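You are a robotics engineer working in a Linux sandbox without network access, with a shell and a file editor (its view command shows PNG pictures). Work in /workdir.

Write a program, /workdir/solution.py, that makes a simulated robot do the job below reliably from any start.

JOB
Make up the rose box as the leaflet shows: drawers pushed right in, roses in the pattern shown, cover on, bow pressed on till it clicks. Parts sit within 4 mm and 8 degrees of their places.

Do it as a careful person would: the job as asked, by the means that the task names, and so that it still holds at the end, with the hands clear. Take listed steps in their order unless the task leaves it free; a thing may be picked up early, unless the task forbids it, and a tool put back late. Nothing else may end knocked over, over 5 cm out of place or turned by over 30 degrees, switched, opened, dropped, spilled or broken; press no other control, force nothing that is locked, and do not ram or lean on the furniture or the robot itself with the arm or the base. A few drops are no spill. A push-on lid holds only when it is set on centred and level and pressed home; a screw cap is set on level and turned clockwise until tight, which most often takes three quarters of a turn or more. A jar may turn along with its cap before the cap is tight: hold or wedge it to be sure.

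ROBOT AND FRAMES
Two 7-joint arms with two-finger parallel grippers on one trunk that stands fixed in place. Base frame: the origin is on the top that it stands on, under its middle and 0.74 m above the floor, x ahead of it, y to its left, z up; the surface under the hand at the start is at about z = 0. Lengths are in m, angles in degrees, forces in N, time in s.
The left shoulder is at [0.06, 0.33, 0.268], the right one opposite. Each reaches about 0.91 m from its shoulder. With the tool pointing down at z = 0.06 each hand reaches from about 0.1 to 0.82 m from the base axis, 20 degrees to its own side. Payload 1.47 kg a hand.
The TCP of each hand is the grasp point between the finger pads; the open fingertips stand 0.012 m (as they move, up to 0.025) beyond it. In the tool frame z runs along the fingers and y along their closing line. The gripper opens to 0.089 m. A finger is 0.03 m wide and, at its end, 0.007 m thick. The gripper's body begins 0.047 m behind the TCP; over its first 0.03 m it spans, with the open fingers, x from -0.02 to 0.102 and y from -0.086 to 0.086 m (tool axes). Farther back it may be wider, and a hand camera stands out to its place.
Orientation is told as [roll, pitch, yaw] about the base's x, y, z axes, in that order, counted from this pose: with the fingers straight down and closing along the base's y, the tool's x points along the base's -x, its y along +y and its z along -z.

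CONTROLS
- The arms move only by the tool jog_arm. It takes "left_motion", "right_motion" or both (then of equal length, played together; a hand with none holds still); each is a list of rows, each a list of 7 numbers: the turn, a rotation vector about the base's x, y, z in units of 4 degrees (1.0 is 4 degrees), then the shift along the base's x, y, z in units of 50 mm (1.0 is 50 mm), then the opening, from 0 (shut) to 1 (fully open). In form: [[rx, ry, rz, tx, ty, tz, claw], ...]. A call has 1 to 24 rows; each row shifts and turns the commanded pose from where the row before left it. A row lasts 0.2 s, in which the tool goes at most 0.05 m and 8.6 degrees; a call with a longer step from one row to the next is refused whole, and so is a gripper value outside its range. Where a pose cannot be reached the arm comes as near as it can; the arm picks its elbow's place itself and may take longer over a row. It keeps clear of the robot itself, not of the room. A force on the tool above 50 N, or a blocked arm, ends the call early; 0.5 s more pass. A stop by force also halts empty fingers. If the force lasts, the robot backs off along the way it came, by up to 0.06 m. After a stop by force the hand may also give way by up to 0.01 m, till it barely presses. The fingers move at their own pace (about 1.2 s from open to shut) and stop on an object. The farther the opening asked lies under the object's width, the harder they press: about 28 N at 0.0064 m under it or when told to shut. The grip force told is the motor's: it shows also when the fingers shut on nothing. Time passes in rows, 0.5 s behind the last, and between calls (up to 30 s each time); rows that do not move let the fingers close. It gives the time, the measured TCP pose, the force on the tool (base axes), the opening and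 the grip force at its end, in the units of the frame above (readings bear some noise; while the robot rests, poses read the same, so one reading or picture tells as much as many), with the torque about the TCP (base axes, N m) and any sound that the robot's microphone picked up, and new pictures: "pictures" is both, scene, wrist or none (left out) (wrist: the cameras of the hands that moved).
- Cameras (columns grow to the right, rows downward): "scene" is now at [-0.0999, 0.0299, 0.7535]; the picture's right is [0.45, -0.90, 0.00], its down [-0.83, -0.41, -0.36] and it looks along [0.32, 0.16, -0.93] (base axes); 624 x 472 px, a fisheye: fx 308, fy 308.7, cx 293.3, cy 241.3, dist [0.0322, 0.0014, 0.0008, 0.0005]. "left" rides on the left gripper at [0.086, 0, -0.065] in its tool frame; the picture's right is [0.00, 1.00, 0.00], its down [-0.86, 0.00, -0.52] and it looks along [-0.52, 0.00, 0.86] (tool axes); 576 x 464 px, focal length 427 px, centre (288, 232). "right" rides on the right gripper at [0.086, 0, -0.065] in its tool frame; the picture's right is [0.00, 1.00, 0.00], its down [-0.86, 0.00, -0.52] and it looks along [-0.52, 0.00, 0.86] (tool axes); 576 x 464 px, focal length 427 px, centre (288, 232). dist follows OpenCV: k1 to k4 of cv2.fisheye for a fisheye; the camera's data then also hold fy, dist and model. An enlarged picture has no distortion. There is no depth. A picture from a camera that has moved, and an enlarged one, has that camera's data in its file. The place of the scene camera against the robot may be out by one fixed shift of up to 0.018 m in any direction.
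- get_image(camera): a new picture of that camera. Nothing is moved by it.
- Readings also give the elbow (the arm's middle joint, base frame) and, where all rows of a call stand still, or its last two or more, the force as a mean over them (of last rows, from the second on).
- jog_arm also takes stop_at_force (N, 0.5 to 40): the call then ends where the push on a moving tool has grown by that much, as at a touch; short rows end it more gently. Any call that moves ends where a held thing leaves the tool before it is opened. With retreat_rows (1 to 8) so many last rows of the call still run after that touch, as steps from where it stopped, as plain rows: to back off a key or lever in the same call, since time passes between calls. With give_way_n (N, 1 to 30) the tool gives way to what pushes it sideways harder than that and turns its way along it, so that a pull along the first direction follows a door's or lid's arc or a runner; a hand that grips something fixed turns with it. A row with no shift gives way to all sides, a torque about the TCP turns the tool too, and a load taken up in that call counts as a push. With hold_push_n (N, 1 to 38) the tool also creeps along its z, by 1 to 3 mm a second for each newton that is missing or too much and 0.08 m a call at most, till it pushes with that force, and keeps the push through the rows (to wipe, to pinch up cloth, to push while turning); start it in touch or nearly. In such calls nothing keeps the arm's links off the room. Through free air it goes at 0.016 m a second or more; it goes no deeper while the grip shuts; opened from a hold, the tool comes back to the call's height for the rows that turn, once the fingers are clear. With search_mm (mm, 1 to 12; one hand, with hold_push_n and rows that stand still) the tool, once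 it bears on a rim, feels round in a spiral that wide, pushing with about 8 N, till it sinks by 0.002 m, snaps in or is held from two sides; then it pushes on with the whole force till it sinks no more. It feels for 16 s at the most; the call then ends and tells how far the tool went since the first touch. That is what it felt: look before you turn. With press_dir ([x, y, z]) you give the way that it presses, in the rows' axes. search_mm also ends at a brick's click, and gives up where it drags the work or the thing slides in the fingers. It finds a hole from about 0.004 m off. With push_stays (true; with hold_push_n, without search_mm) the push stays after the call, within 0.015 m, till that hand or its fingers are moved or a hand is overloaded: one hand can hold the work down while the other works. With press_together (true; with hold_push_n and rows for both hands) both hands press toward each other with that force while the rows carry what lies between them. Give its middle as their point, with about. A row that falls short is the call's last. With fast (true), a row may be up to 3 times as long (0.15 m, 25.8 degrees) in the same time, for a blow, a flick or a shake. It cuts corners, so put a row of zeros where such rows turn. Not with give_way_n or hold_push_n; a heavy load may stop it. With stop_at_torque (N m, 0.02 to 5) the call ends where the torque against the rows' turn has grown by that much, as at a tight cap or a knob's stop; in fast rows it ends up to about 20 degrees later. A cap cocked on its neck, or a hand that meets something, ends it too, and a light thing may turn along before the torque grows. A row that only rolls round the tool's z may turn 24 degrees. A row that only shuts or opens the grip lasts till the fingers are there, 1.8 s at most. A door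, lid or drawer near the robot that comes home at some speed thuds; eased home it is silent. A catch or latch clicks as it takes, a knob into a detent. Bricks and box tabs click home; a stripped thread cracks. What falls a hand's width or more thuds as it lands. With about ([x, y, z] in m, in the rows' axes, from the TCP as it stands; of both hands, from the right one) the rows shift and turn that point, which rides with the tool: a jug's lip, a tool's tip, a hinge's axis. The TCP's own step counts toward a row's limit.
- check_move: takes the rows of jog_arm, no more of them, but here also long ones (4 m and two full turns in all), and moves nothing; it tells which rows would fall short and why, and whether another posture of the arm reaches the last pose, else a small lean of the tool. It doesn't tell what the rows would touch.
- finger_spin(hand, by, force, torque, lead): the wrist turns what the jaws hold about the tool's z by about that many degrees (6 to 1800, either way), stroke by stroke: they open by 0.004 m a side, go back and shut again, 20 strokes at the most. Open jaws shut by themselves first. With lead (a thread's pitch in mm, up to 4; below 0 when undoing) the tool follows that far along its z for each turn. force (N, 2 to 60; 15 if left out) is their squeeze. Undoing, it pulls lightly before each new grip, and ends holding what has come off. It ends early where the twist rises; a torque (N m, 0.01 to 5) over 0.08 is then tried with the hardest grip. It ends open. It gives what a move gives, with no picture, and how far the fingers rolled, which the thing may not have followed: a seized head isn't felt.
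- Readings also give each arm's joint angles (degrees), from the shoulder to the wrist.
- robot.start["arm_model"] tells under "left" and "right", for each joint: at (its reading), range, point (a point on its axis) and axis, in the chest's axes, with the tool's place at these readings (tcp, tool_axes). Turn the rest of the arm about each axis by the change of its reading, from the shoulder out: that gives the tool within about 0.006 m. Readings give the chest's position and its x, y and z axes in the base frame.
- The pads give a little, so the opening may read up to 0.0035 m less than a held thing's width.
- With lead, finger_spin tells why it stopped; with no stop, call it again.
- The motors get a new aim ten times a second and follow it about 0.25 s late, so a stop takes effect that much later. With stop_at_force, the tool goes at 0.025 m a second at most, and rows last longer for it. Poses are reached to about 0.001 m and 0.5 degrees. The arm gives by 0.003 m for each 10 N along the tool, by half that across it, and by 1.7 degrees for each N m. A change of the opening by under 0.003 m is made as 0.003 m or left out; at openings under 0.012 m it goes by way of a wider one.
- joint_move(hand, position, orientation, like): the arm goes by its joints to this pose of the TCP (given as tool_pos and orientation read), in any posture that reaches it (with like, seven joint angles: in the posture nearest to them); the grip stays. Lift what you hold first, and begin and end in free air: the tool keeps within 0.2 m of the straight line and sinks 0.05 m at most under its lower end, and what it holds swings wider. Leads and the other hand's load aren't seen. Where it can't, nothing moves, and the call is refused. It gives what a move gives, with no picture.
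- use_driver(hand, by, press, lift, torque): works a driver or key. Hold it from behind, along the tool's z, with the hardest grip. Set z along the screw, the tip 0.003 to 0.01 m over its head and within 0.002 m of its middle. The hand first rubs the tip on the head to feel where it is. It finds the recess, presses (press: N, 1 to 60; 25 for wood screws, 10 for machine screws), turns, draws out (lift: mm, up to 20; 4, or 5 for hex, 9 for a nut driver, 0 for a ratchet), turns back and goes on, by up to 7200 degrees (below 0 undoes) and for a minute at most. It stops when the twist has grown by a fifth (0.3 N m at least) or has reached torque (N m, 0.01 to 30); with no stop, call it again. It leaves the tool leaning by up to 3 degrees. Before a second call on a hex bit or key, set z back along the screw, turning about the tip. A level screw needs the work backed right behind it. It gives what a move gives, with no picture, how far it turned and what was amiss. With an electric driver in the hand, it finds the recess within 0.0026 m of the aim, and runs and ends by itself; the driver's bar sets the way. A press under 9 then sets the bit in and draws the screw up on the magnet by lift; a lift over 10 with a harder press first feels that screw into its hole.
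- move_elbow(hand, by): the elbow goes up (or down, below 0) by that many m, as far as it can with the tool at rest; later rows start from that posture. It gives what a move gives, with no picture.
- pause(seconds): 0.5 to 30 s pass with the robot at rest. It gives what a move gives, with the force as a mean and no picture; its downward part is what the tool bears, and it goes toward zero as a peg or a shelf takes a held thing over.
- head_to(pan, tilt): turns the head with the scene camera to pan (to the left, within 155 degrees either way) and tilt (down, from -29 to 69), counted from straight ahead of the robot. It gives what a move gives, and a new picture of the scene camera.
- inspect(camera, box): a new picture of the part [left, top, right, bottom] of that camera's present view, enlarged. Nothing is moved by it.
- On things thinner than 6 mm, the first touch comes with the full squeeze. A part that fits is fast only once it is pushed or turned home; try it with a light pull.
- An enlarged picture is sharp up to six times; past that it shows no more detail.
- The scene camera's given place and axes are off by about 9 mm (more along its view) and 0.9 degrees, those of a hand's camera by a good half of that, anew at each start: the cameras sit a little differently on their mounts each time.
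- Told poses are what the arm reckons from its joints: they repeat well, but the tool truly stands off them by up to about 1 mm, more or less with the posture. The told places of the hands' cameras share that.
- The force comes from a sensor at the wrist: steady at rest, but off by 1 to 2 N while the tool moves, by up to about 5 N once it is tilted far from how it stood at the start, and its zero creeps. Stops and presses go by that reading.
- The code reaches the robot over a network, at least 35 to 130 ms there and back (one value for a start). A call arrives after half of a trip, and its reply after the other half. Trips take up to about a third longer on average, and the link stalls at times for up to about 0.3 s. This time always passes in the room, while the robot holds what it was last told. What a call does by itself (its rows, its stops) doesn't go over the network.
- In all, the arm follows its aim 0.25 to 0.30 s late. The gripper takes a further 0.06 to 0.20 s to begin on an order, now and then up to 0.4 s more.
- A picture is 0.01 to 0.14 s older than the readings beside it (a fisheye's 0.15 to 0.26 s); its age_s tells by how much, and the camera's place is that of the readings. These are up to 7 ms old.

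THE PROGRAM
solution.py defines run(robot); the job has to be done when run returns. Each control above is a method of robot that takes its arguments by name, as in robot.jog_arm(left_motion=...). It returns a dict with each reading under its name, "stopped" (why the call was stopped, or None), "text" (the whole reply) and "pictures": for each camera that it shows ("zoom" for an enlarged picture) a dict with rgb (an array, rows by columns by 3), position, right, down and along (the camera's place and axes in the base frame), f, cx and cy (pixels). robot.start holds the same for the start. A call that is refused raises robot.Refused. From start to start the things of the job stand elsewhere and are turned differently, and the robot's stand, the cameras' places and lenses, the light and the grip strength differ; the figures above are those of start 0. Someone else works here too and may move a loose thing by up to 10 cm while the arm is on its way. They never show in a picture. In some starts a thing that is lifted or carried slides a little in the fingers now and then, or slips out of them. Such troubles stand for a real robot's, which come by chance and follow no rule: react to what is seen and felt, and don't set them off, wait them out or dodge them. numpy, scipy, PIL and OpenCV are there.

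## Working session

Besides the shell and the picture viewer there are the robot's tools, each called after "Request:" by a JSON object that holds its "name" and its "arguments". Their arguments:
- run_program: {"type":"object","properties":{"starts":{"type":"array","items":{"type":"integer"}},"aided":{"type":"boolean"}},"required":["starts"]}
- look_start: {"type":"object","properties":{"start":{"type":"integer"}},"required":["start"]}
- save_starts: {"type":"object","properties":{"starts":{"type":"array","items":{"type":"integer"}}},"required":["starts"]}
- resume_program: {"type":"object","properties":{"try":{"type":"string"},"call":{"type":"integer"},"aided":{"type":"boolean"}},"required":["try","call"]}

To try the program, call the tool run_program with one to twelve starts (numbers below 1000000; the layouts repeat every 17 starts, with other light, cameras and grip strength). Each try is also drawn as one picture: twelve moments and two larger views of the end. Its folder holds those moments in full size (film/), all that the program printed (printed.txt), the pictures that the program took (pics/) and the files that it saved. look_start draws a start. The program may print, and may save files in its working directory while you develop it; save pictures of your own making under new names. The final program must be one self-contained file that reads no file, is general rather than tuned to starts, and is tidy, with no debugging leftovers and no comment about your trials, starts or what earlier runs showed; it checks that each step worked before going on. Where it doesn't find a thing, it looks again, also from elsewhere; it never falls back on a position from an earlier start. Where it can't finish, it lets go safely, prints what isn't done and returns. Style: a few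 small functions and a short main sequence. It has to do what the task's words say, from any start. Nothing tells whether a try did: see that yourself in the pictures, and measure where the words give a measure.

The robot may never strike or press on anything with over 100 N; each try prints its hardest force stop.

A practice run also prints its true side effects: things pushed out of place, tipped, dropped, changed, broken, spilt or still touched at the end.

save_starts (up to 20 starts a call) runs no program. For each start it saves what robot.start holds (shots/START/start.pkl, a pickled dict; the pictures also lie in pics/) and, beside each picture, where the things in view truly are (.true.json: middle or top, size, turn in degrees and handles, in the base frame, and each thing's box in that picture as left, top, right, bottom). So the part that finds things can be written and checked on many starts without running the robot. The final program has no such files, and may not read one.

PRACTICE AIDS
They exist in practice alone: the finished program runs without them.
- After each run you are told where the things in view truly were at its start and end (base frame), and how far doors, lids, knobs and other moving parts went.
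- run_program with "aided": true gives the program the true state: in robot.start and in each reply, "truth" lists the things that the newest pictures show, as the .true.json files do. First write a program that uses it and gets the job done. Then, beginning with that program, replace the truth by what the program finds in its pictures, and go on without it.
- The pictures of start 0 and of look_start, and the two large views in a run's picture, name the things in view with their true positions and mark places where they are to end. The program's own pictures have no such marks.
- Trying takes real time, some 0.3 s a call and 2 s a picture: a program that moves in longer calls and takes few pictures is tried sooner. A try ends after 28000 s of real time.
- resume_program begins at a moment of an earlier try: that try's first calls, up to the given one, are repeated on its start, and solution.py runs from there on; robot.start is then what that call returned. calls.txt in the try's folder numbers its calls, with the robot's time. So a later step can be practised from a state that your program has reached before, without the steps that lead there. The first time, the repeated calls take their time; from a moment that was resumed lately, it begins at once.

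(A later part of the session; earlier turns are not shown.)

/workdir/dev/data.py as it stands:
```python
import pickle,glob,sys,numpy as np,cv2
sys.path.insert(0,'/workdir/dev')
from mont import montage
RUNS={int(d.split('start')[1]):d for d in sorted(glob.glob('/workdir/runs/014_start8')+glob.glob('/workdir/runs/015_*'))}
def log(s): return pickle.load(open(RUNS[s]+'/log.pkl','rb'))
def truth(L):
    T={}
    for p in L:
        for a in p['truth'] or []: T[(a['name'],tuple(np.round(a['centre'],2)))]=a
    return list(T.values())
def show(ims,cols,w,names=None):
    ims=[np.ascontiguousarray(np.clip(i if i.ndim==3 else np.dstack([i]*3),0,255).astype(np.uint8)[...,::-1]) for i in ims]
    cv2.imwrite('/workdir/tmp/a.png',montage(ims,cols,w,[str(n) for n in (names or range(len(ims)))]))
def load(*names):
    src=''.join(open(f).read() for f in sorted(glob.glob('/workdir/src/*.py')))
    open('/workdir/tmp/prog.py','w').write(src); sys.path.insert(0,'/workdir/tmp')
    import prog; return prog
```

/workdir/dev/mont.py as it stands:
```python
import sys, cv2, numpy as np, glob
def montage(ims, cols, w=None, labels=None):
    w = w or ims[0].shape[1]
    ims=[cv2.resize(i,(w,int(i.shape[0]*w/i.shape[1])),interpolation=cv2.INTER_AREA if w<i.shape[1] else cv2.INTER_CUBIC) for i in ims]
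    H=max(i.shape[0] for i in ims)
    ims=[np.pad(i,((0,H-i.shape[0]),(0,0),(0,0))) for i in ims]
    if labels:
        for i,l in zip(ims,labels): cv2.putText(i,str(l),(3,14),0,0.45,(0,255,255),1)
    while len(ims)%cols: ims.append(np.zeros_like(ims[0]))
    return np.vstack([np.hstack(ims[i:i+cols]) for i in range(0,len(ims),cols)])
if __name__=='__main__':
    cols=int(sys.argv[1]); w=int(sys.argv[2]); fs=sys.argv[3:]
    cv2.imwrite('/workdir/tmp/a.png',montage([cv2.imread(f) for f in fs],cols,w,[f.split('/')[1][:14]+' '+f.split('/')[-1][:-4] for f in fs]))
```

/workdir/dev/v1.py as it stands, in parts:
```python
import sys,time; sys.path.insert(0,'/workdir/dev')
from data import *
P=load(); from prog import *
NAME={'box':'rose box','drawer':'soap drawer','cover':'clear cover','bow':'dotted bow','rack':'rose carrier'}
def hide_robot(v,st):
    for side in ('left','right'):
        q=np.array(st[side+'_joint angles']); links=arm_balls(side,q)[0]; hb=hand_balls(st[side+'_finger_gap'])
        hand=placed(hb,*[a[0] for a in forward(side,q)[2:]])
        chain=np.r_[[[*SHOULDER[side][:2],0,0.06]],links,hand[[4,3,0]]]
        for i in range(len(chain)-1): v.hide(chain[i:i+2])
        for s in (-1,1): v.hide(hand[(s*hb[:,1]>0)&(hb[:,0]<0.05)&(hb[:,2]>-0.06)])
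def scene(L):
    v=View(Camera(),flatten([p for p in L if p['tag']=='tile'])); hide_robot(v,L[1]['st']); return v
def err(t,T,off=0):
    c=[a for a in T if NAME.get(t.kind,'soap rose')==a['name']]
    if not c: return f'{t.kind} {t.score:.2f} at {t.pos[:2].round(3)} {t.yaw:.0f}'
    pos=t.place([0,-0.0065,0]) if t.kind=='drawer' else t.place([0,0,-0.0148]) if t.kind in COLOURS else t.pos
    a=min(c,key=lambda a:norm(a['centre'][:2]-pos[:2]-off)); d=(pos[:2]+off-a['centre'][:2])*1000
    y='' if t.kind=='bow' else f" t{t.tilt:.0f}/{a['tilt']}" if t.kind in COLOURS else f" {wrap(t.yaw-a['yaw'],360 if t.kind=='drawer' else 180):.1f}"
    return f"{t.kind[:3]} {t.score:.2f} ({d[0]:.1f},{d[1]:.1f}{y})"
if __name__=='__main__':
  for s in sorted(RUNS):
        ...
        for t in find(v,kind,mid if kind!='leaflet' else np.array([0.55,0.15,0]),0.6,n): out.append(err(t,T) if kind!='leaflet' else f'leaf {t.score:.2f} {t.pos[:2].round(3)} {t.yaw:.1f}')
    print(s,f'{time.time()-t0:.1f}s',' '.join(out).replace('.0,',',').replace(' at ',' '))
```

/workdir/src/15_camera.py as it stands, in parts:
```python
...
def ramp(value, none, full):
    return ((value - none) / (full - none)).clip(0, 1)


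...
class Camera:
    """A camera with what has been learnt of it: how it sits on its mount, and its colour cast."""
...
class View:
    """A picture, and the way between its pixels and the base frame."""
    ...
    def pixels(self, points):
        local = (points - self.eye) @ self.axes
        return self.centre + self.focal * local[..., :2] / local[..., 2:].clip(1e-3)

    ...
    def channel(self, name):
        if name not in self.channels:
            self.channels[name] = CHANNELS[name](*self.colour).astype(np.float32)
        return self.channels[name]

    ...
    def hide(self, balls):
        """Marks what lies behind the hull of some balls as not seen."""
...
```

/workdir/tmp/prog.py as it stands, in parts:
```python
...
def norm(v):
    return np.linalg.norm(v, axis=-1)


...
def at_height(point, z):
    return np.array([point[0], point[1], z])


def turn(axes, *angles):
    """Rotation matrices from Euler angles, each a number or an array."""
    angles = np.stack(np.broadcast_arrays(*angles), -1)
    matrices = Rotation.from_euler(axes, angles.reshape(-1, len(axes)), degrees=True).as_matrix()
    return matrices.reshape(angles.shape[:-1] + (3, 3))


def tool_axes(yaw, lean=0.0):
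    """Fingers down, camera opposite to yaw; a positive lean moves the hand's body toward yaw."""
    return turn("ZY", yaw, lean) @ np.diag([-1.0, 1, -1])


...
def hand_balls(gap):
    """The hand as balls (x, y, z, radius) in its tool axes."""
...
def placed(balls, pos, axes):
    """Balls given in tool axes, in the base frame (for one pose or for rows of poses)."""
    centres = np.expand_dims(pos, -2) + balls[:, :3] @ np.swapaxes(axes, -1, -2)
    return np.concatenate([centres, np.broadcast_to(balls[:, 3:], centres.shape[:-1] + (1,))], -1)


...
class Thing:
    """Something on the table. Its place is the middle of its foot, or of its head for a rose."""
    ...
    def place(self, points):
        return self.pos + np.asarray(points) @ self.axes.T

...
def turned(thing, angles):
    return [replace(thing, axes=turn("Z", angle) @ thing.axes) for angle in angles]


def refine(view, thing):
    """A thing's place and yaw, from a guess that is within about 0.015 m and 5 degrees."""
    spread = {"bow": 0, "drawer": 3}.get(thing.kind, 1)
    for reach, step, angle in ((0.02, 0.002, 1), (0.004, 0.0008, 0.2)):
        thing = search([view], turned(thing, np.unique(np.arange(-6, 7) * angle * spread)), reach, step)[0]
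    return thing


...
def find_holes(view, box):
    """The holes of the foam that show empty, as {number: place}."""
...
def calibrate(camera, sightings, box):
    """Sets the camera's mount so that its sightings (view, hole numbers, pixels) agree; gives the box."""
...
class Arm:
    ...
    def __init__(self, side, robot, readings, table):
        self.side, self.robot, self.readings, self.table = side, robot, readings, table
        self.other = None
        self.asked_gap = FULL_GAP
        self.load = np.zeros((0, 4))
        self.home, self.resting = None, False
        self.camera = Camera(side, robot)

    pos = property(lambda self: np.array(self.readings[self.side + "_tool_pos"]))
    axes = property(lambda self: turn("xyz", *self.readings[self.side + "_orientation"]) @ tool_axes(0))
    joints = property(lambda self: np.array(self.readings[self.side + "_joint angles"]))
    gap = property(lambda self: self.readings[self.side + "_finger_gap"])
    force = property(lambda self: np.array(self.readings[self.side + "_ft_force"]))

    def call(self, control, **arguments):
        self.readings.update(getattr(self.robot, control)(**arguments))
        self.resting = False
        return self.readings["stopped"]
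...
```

View /workdir/tmp/a.png

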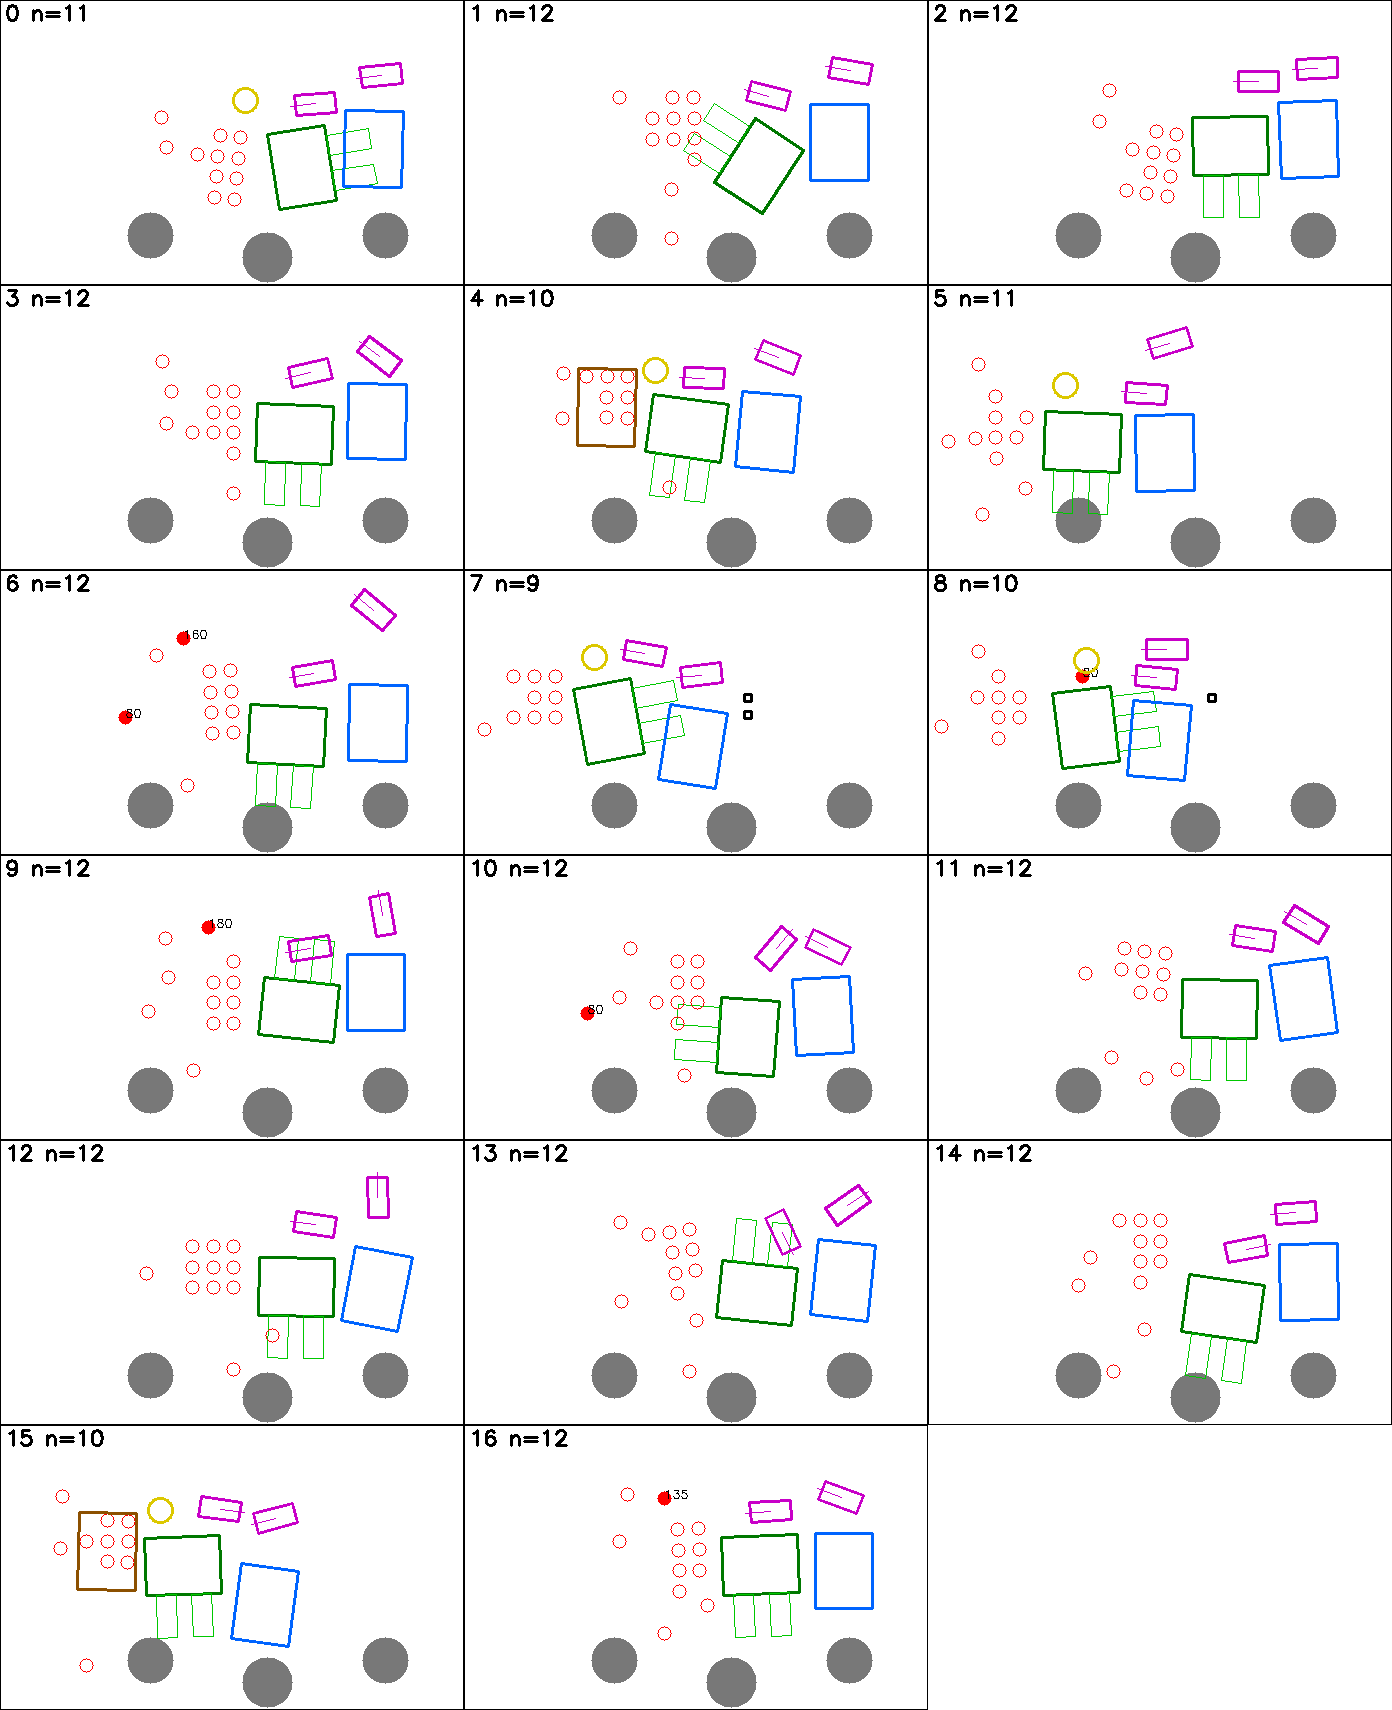

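```bash
cd /workdir && cat > dev/v2.py <<'EOF'
import sys,time; sys.path.insert(0,'/workdir/dev')
from v1 import *
def hand_view(cam,p):
    v=View(cam,p); side=p['cam']; st=p['st']
    pos=np.array(st[side+'_tool_pos']); axes=turn('xyz',*st[side+'_orientation'])@tool_axes(0)
    hb=hand_balls(st[side+'_finger_gap']); hand=placed(hb,pos,axes)
    for s in (-1,1): v.hide(hand[(s*hb[:,1]>0)&(hb[:,0]<0.05)&(hb[:,2]>-0.06)&(hb[:,3]<0.02)])
    return v
def tthing(a,kind):
    t=Thing(kind,at_height(a['centre'],0),turn('Z',a['yaw']))
    if kind=='drawer': t.pos=t.place([0,0.0065,0])
    return t
def calib(L,T,verbose=False):
    cams={}; out=[]
    box0=tthing([a for a in T if a['name']=='rose box'][0],'box')
    for side in ('right','left'):
        cam=cams[side]=Camera(); box=replace(turned(box0,[1.5])[0],pos=box0.pos+[0.012,-0.01,0]); S=[]
        for p in L:
            if p['cam']==side and p['tag'] in('box','side'):
                v=hand_view(cam,p); b=refine(v,box); h=find_holes(v,b)
                out.append(f"{len(h)}h {b.score:.2f}")
                if len(h)>=4:
                    S.append((v,list(h),v.pixels(np.array(list(h.values()))))); box=calibrate(cam,S,b)
        out.append(err(box,T)+' |')
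    if verbose: print(' '.join(out))
    return cams,box
if __name__=='__main__':
  for s in sorted(RUNS):
    L=log(s); T=truth(L); t0=time.time(); print(s,end=' '); cams,box=calib(L,T,True); out=[]
    for p in L:
        if p['tag'] in ('drawer','cover','bow'):
            v=hand_view(cams[p['cam']],p); c=v.eye+v.axes[:,2]*0.2
            a=min([a for a in T if a['name']==NAME[p['tag']]],key=lambda a:norm(a['centre']-c)); g=tthing(a,p['tag']); g=replace(turned(g,[3])[0],pos=g.pos+[0.01,0.008,0])
            out.append(err(refine(v,g),T))
    print('    ',' '.join(out),f'{time.time()-t0:.1f}s')
EOF
python3 dev/v2.py
```

```text
0 12h 0.79 12h 0.51 12h 0.80 box 0.80 (-0.0,0.2 0.3) | 12h 0.47 12h 0.81 12h 0.76 box 0.76 (-1.2,0.7 -0.0) |
     dra 0.46 (1.1,1.0 -1.2) dra 0.45 (-0.4,1.1 1.8) cov 0.49 (-0.4,2.0 0.2) 0.6s
1 12h 0.46 12h 0.56 12h 0.61 box 0.61 (0.3,-0.4 -0.5) | 12h 0.49 12h 0.91 12h 0.73 box 0.73 (0.5,-1.8 0.4) |
     dra 0.54 (1.0,-0.4 0.0) dra 0.52 (0.7,-1.0 0.0) cov 0.42 (-0.4,-1.5 -1.0) 0.7s
4 12h 0.70 12h 0.66 12h 0.65 box 0.65 (0.8,-0.3 1.1) | 12h 0.49 12h 0.80 12h 0.67 box 0.67 (-0.6,-0.6 0.7) |
     dra 0.43 (-0.8,0.4 0.6) dra 0.56 (0.4,-0.3 0.6) cov 0.35 (0.7,-1.3 1.0) bow 0.57 (-1.2,1.4) 0.6s
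5 12h 0.47 12h 0.47 box 0.47 (-0.3,0.3 -0.4) | 12h 0.89 12h 0.45 12h 0.82 box 0.82 (-0.0,0.6 -0.4) |
     dra 0.44 (-0.5,0.6 0.6) dra 0.49 (-1.0,0.7 0.6) cov 0.51 (0.3,1.6 0.2) bow 0.53 (-0.8,1.0) 0.5s
6 12h 0.47 12h 0.54 12h 0.61 box 0.61 (-0.2,-0.0 -0.3) | 12h 0.47 12h 0.50 12h 0.60 box 0.60 (-1.1,1.0 0.1) |
     dra 0.48 (-0.3,-0.8 1.2) dra 0.44 (-0.7,-0.4 -0.6) cov 0.61 (0.2,2.2 0.2) 0.6s
7 12h 0.46 12h 0.90 12h 0.60 box 0.60 (-0.6,-0.2 -0.1) | 12h 0.47 12h 0.70 12h 0.64 box 0.64 (-0.1,-0.4 -0.2) |
     dra 0.42 (-0.6,-0.3 1.2) dra 0.49 (-1.1,-0.0 1.8) cov 0.67 (1.9,0.2 -0.4) bow 0.51 (-0.6,0.6) 0.6s
8 12h 0.47 12h 0.49 12h 0.55 box 0.55 (-0.5,-0.1 -0.0) | 12h 0.85 12h 0.84 12h 0.71 box 0.71 (-0.5,0.2 -0.4) |
     dra 0.48 (-1.3,-0.0 1.2) dra 0.45 (0.5,0.3 -1.8) cov 0.41 (-1.3,1.6 0.0) bow 0.55 (0.2,1.3) 0.6s
9 12h 0.46 12h 0.45 12h 0.60 box 0.60 (-0.3,0.3 -0.6) | 12h 0.51 12h 0.47 12h 0.69 box 0.69 (-0.2,-1.5 -0.3) |
     dra 0.51 (1.2,1.5 1.2) dra 0.49 (0.5,1.0 -1.2) cov 0.36 (-1.2,0.8 -0.4) 0.6s
10 12h 0.95 12h 0.70 12h 0.69 box 0.69 (-0.6,-2.5 -0.2) | 12h 0.49 12h 0.82 12h 0.60 box 0.60 (-0.4,-1.5 -0.4) |
     dra 0.50 (-0.4,-1.6 -1.2) dra 0.44 (-2.0,-1.0 -2.4) cov 0.40 (-1.9,-3.3 -0.8) 0.6s
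12 12h 0.49 12h 0.93 12h 0.67 box 0.67 (-0.2,-1.1 -0.4) | 12h 0.65 12h 0.54 12h 0.59 box 0.59 (-0.4,-1.0 -0.1) |
     dra 0.47 (-0.0,-1.7 0.0) dra 0.61 (0.1,-0.5 -0.6) cov 0.32 (-3.2,-0.2 -0.2) 0.6s
13 12h 0.95 12h 0.79 12h 0.66 box 0.66 (0.5,-0.5 -0.5) | 12h 0.48 12h 0.58 12h 0.62 box 0.62 (-0.6,-0.8 -0.0) |
     dra 0.60 (1.1,-1.3 -0.6) dra 0.47 (-0.3,0.4 -0.6) cov 0.42 (-2.1,0.9 -0.4) 0.6s
15 12h 0.49 12h 0.90 12h 0.72 box 0.72 (0.2,-0.4 0.9) | 12h 0.48 12h 0.74 12h 0.62 box 0.62 (-1.0,-0.8 0.2) |
     dra 0.48 (-1.0,-0.1 1.2) dra 0.54 (-0.7,-0.7 0.0) cov 0.54 (0.2,1.1 0.0) bow 0.37 (-2.0,-0.2) 0.6s
16 12h 0.72 12h 0.83 12h 0.79 box 0.79 (-0.2,-0.8 0.5) | 12h 0.45 12h 0.56 12h 0.58 box 0.58 (-0.2,-0.3 0.5) |
     dra 0.57 (-0.1,-0.5 -0.6) dra 0.60 (-0.1,-0.9 -0.6) cov 0.38 (-1.1,-3.1 -0.4) 0.6s
```

```bash
cd /workdir && python3 -c "
import sys; sys.path.insert(0,'dev')
from data import *
ims=[];n=[]
for s,tags in ((0,['cover','side','rose']),(5,['cover','rose','wide']),(10,['cover','rose','wide'])):
    L=log(s)
    for t in tags:
        p=[p for p in L if p['tag']==t]
        if p: ims.append(p[0]['rgb']); n.append(f'{s} {t}')
show(ims,3,500,n)
"
```

```text
(no output)
```

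View /workdir/tmp/a.png

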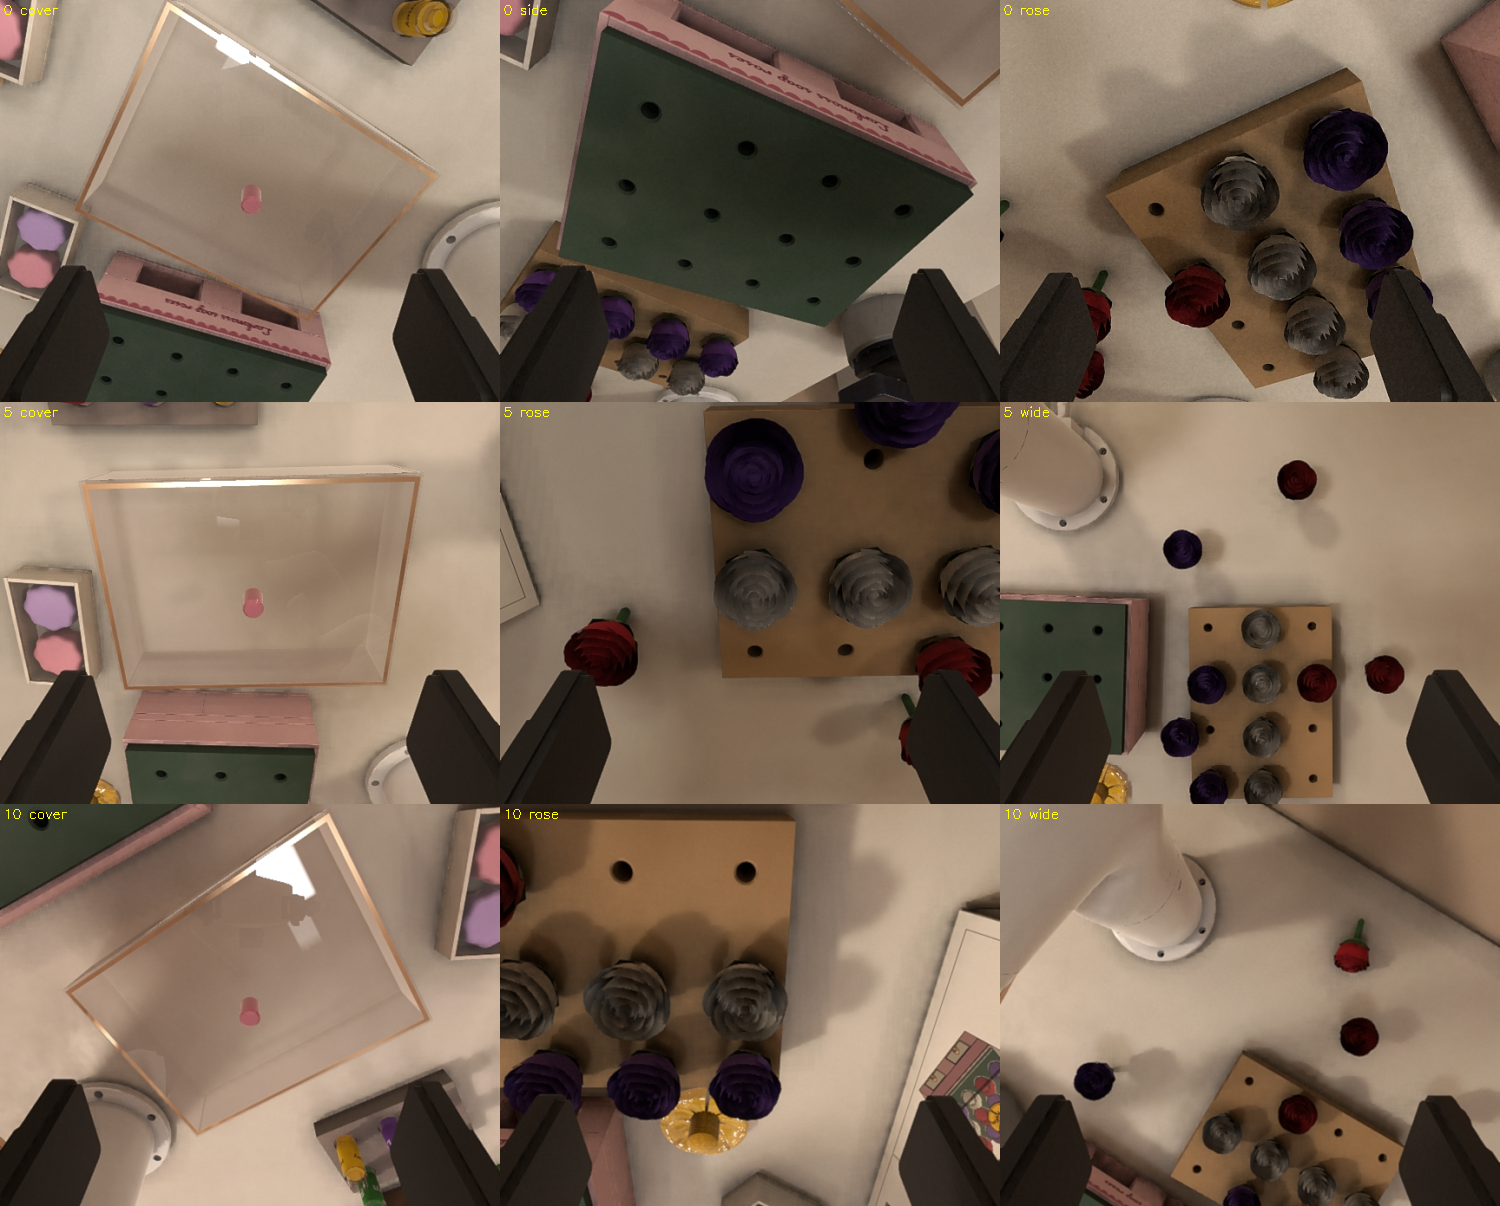

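```bash
cd /workdir && python3 -c "
import sys; sys.path.insert(0,'dev')
from data import *
ims=[];n=[]
for s in sorted(RUNS):
    L=log(s)
    for p in L:
        if p['tag']=='tipped': ims.append(p['rgb'][82:382,138:438]); n.append(f'{s}')
    print(s,[(a['centre'],a['yaw'],a['tilt']) for a in truth(L) if a['tilt']>3])
show(ims,5,300,n)
"
```

```text
0 [([0.239, 0.381, 0.016], -13.0, 80)]
1 []
4 [([0.168, 0.36, 0.031], -172.0, 180)]
5 [([0.35, 0.475, 0.038], -73.0, 5)]
6 [([0.529, 0.236, 0.034], 149.0, 160), ([0.308, 0.4, 0.016], 3.0, 80)]
7 []
8 [([0.422, 0.318, 0.016], 118.0, 80)]
9 [([0.517, 0.165, 0.031], -137.0, 180)]
10 [([0.275, 0.404, 0.016], -163.0, 80)]
12 []
13 []
15 []
16 [([0.515, 0.19, 0.031], 135.0, 135)]
```

View /workdir/tmp/a.png

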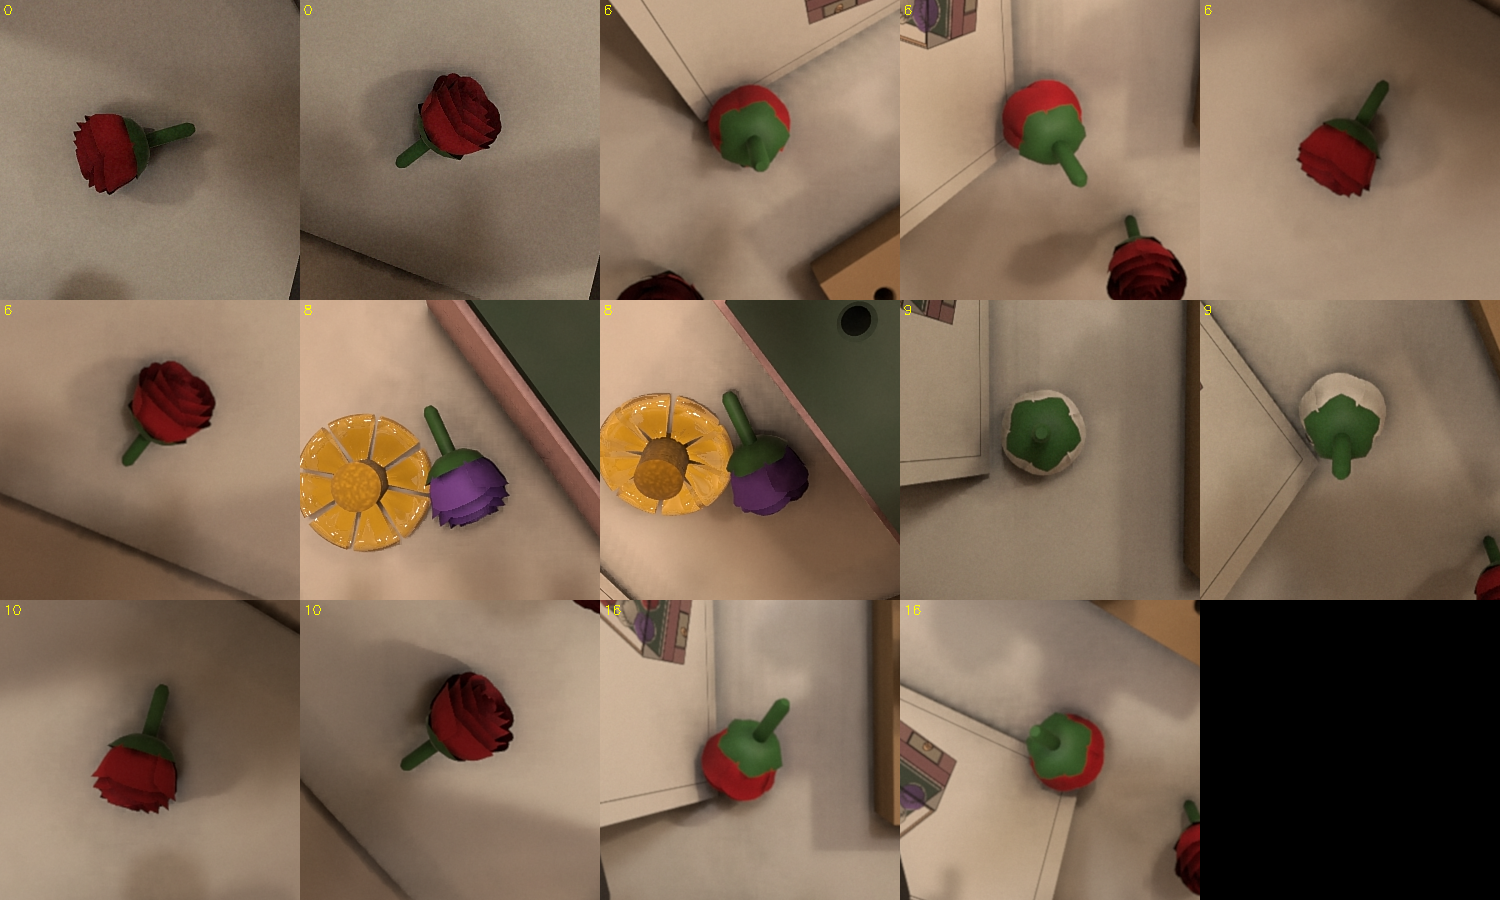

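```bash
cd /workdir && cat dev/e4.py; cut -c1-260 runs/006_start2/printed.txt; ls runs/006_start2 runs/006_start2/pics; python3 -c "
import sys; sys.path.insert(0,'dev')
from data import *
L=pickle.load(open('runs/006_start2/log.pkl','rb'))
show([p['rgb'] for p in L],4,380,[p['cam']+' '+p['tag'] for p in L])
"
```

```text
def run(robot):
    x = X(robot)
    b = np.array([0.311,-0.0967,0]); yaw=-88.83
    jm(x,'right',[0.3,-0.45,0.40],toolR(-45))
    h='left'
    for k,(rp,hole,zg) in enumerate((([0.342,0.054],[-0.075,0.05,0],0.070),([0.351,0.111],[-0.025,0.05,0],0.062))):
        print('--- rose',k)
        jm(x,h,[*rp,0.16],toolR(-9))
        x.go(h,[*rp,0.12],grip=0.6,settle=2,v=False)
        x.go(h,[*rp,zg],step=0.01,stop_at_force=4)
        x.pic(h,'pre')
        x.go(h,grip=0.3,settle=2)
        x.pic(h,'grip')
        x.go(h,[*rp,zg+0.01],step=0.002,settle=2)
        x.go(h,[*rp,0.18],settle=3)
        x.pic(h,'held')
        tr(x,'rose',np.array(rp),h)
        if k==0:
            x.go(h,[0.33,0.0,0.25],toolR(-9),v=False)
            R=toolR(90,-59)
            jm(x,'right',np.array([0.33,0.0,0.235])-np.array([0,0.2,0])-R@CAM_T,R)
            x.pic('right','side'); x.pic('right','sidez',[188,132,388,332])
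            jm(x,'right',[0.3,-0.45,0.40],toolR(-45))
        q=b+Rz(yaw)@hole
        x.go(h,q+[0,0,0.17],toolR(yaw+90),v=False)
        x.go(h,q+[0,0,zg+0.075],settle=1); x.pic(h,'over')
        x.go(h,q+[0,0,zg+0.02],step=0.004,stop_at_force=3)
        x.pic(h,'in'); tr(x,'soap rose',q,h)
        x.go(h,grip=0.5,settle=1)
        x.go(h,q+[0,0,0.2],v=False); x.pic(h,'out'); tr(x,'soap rose',q,h); tr(x,'box',q,h)
    x.save()
--- rose 0
t=7.8 left pos=[0.342, 0.0531, 0.078] o=[0.3, 0.1, -9.1] F=[-0.3, 0.0, 0.0] T=[0.0, -0.04, 0.0] gap=0.0529 gf=0.0 ['stopped in row 5 (left hand): FORCE']
t=10.1 left pos=[0.3419, 0.0544, 0.0787] o=[0.2, 0.1, -9.1] F=[-0.2, 0.0, 0.2] T=[0.0, -0.01, 0.0] gap=0.0313 gf=10.2 
t=11.6 left pos=[0.342, 0.0546, 0.0806] o=[0.2, 0.1, -9.1] F=[0.0, -0.2, -0.2] T=[0.03, 0.0, 0.0] gap=0.0313 gf=10.5 
t=13.3 left pos=[0.3418, 0.0547, 0.1802] o=[0.2, 0.1, -9.1] F=[-0.2, -0.2, -0.1] T=[0.03, -0.03, 0.0] gap=0.0313 gf=10.5 
   TRUTH soap rose [0.342, 0.055, 0.14] -99.0 1 [0.108, 0.171]
t=26.8 left pos=[0.3591, -0.02, 0.1452] o=[-0.3, -0.2, 1.3] F=[-0.1, -0.2, -0.1] T=[0.04, -0.02, 0.0] gap=0.0313 gf=11.0 
t=29.1 left pos=[0.3596, -0.0204, 0.1182] o=[-0.2, -0.1, 1.3] F=[-0.1, 0.2, -0.3] T=[-0.03, -0.01, 0.0] gap=0.0313 gf=10.7 ['stopped in row 9 (left hand): FORCE']
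   TRUTH soap rose [0.359, -0.021, 0.078] -88.0 0 [0.047, 0.11]
t=30.6 left pos=[0.3597, -0.0205, 0.1183] o=[-0.2, -0.1, 1.3] F=[-0.2, 0.2, -0.1] T=[-0.04, -0.01, 0.0] gap=0.0444 gf=0.0 
   TRUTH soap rose [0.36, -0.021, 0.078] -88.0 0 [0.047, 0.11]
   TRUTH rose box [0.311, -0.097, 0.037] -89.0 0 [0.0, 0.074]
--- rose 1
t=37.2 left pos=[0.3509, 0.1111, 0.0619] o=[0.1, 0.0, -9.0] F=[-0.3, 0.0, 0.2] T=[0.0, -0.03, 0.01] gap=0.0536 gf=0.0 
t=39.0 left pos=[0.3513, 0.1109, 0.0623] o=[0.0, -0.1, -9.0] F=[-0.2, -0.1, 1.5] T=[0.0, -0.02, 0.0] gap=0.0313 gf=10.0 
t=41.0 left pos=[0.3509, 0.1114, 0.0715] o=[0.0, -0.1, -9.0] F=[-0.1, 0.2, -0.5] T=[-0.03, -0.01, -0.01] gap=0.0313 gf=10.2 
t=42.8 left pos=[0.3509, 0.1107, 0.1796] o=[0.1, -0.1, -9.0] F=[-0.1, -0.2, -0.3] T=[0.03, -0.01, 0.0] gap=0.0313 gf=9.7 
   TRUTH soap rose [0.35, 0.111, 0.155] -99.0 0 [0.124, 0.187]
t=45.4 left pos=[0.3604, -0.0709, 0.1362] o=[0.1, 0.0, 0.9] F=[-0.3, 0.0, -0.4] T=[0.01, -0.04, 0.0] gap=0.0313 gf=10.9 
t=48.2 left pos=[0.3605, -0.0702, 0.1018] o=[0.1, 0.0, 0.9] F=[0.2, 0.0, -0.3] T=[0.03, -0.05, 0.0] gap=0.0313 gf=10.0 ['stopped in row 11 (left hand): FORCE']
   TRUTH soap rose [0.36, -0.071, 0.079] -89.0 0 [0.048, 0.11]
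t=49.7 left pos=[0.3604, -0.0703, 0.1024] o=[0.1, 0.0, 0.9] F=[-0.1, 0.0, -0.2] T=[0.0, -0.01, 0.0] gap=0.0439 gf=0.0 
   TRUTH soap rose [0.36, -0.067, 0.078] -88.0 0 [0.047, 0.11]
   TRUTH rose box [0.311, -0.093, 0.037] -88.0 0 [0.0, 0.074]
runs/006_start2:
calls.txt
film
film.png
log.pkl
pics
printed.txt
solution.py

runs/006_start2/pics:
000_left.json
000_left.png
000_right.json
000_right.png
000_scene.json
000_scene.png
006_left.json
006_left.png
008_left.json
008_left.png
012_left.json
012_left.png
013_left.json
013_left.png
017_right.json
017_right.png
018_zoom.json
018_zoom.png
023_left.json
023_left.png
025_left.json
025_left.png
026_left.json
026_left.png
030_left.json
030_left.png
031_left.json
031_left.png
032_left.json
032_left.png
037_left.json
037_left.png
039_left.json
039_left.png
043_left.json
043_left.png
044_left.json
044_left.png
047_left.json
047_left.png
050_left.json
050_left.png
051_left.json
051_left.png
054_left.json
054_left.png
055_left.json
055_left.png
056_left.json
056_left.png
```

View /workdir/tmp/a.png

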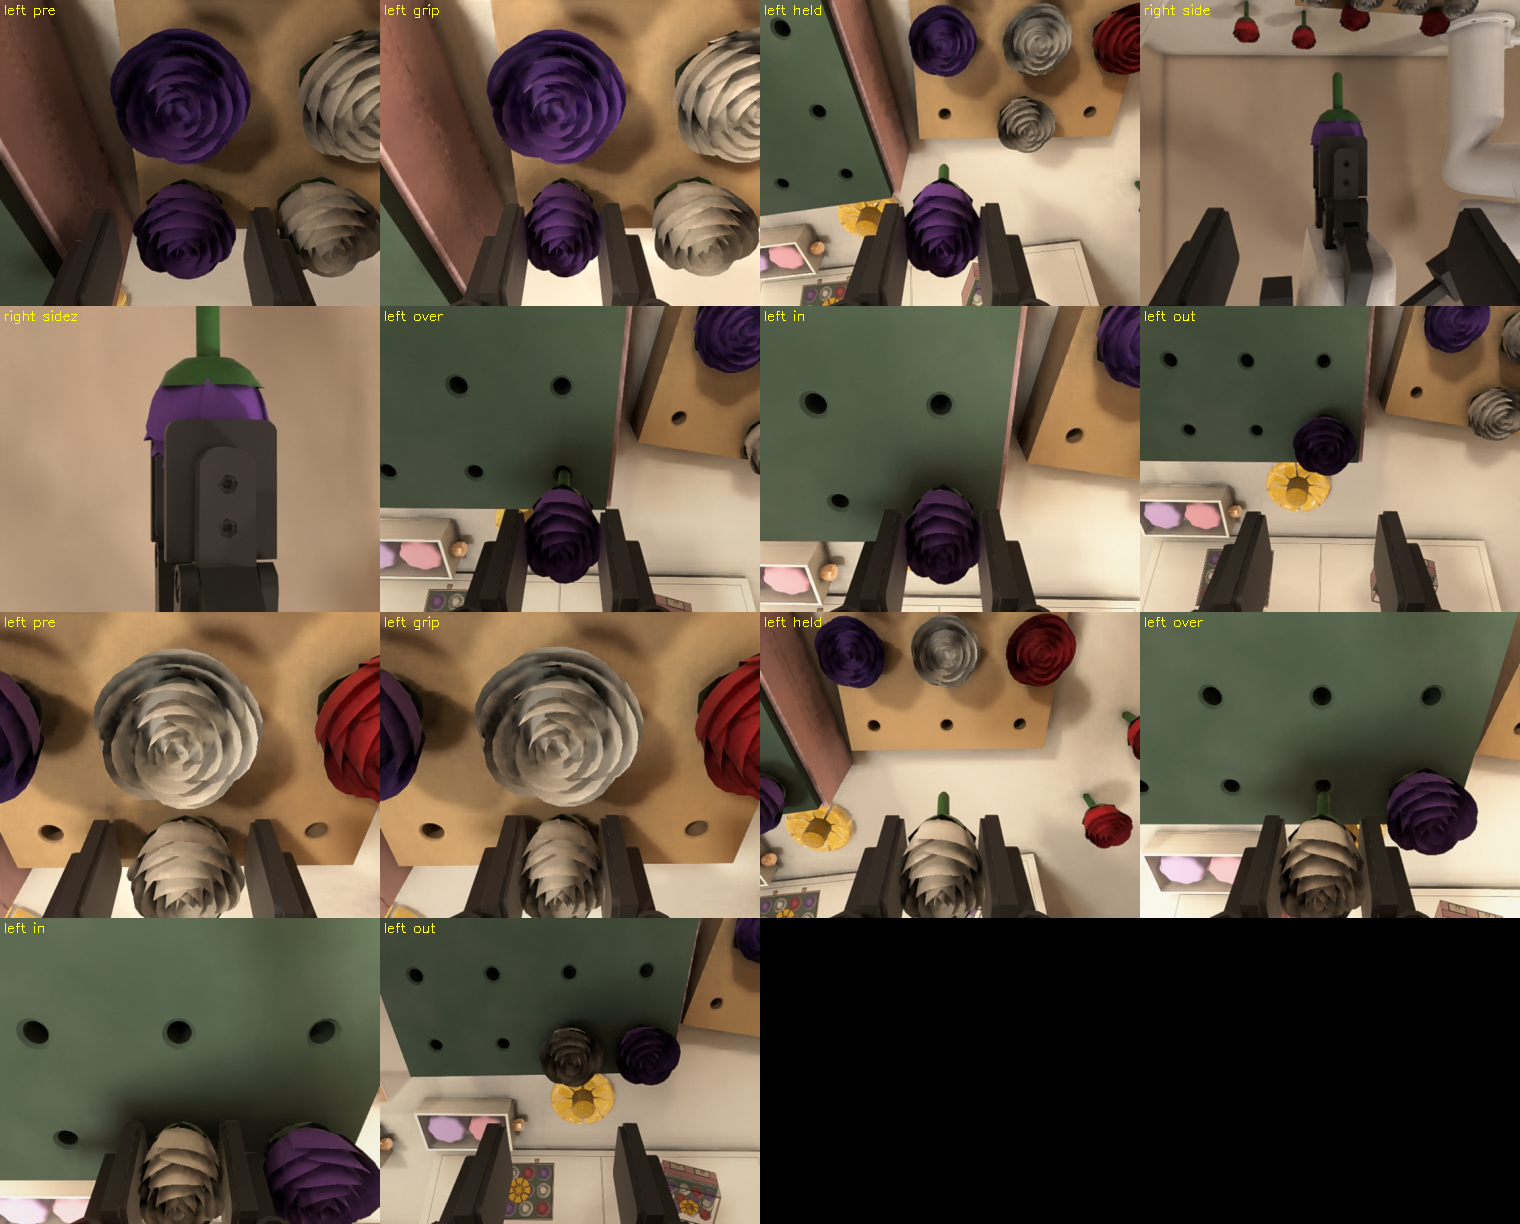

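```bash
cd /workdir && cat > dev/v3.py <<'EOF'
import sys,time; sys.path.insert(0,'/workdir/dev')
from v1 import *
ims=[]
for s in (0,5,10):
    L=log(s); v=scene(L); rgb=v.picture['rgb']*(0.6+0.4*v.channel('seen')[...,None])
    g=cv2.GaussianBlur(np.log(v.colour[2]+0.05),(0,0),1); e=np.hypot(cv2.Sobel(g,-1,1,0),cv2.Sobel(g,-1,0,1))/8
    ims+=[rgb[::-1,::-1],np.dstack([v.channel('wall')*255,ramp(e,0.02,0.05)*255,ramp(e,0.02,0.05)*255])[::-1,::-1]]
show(ims,2,760)
EOF
python3 dev/v3.py
```

```text
(no output)
```

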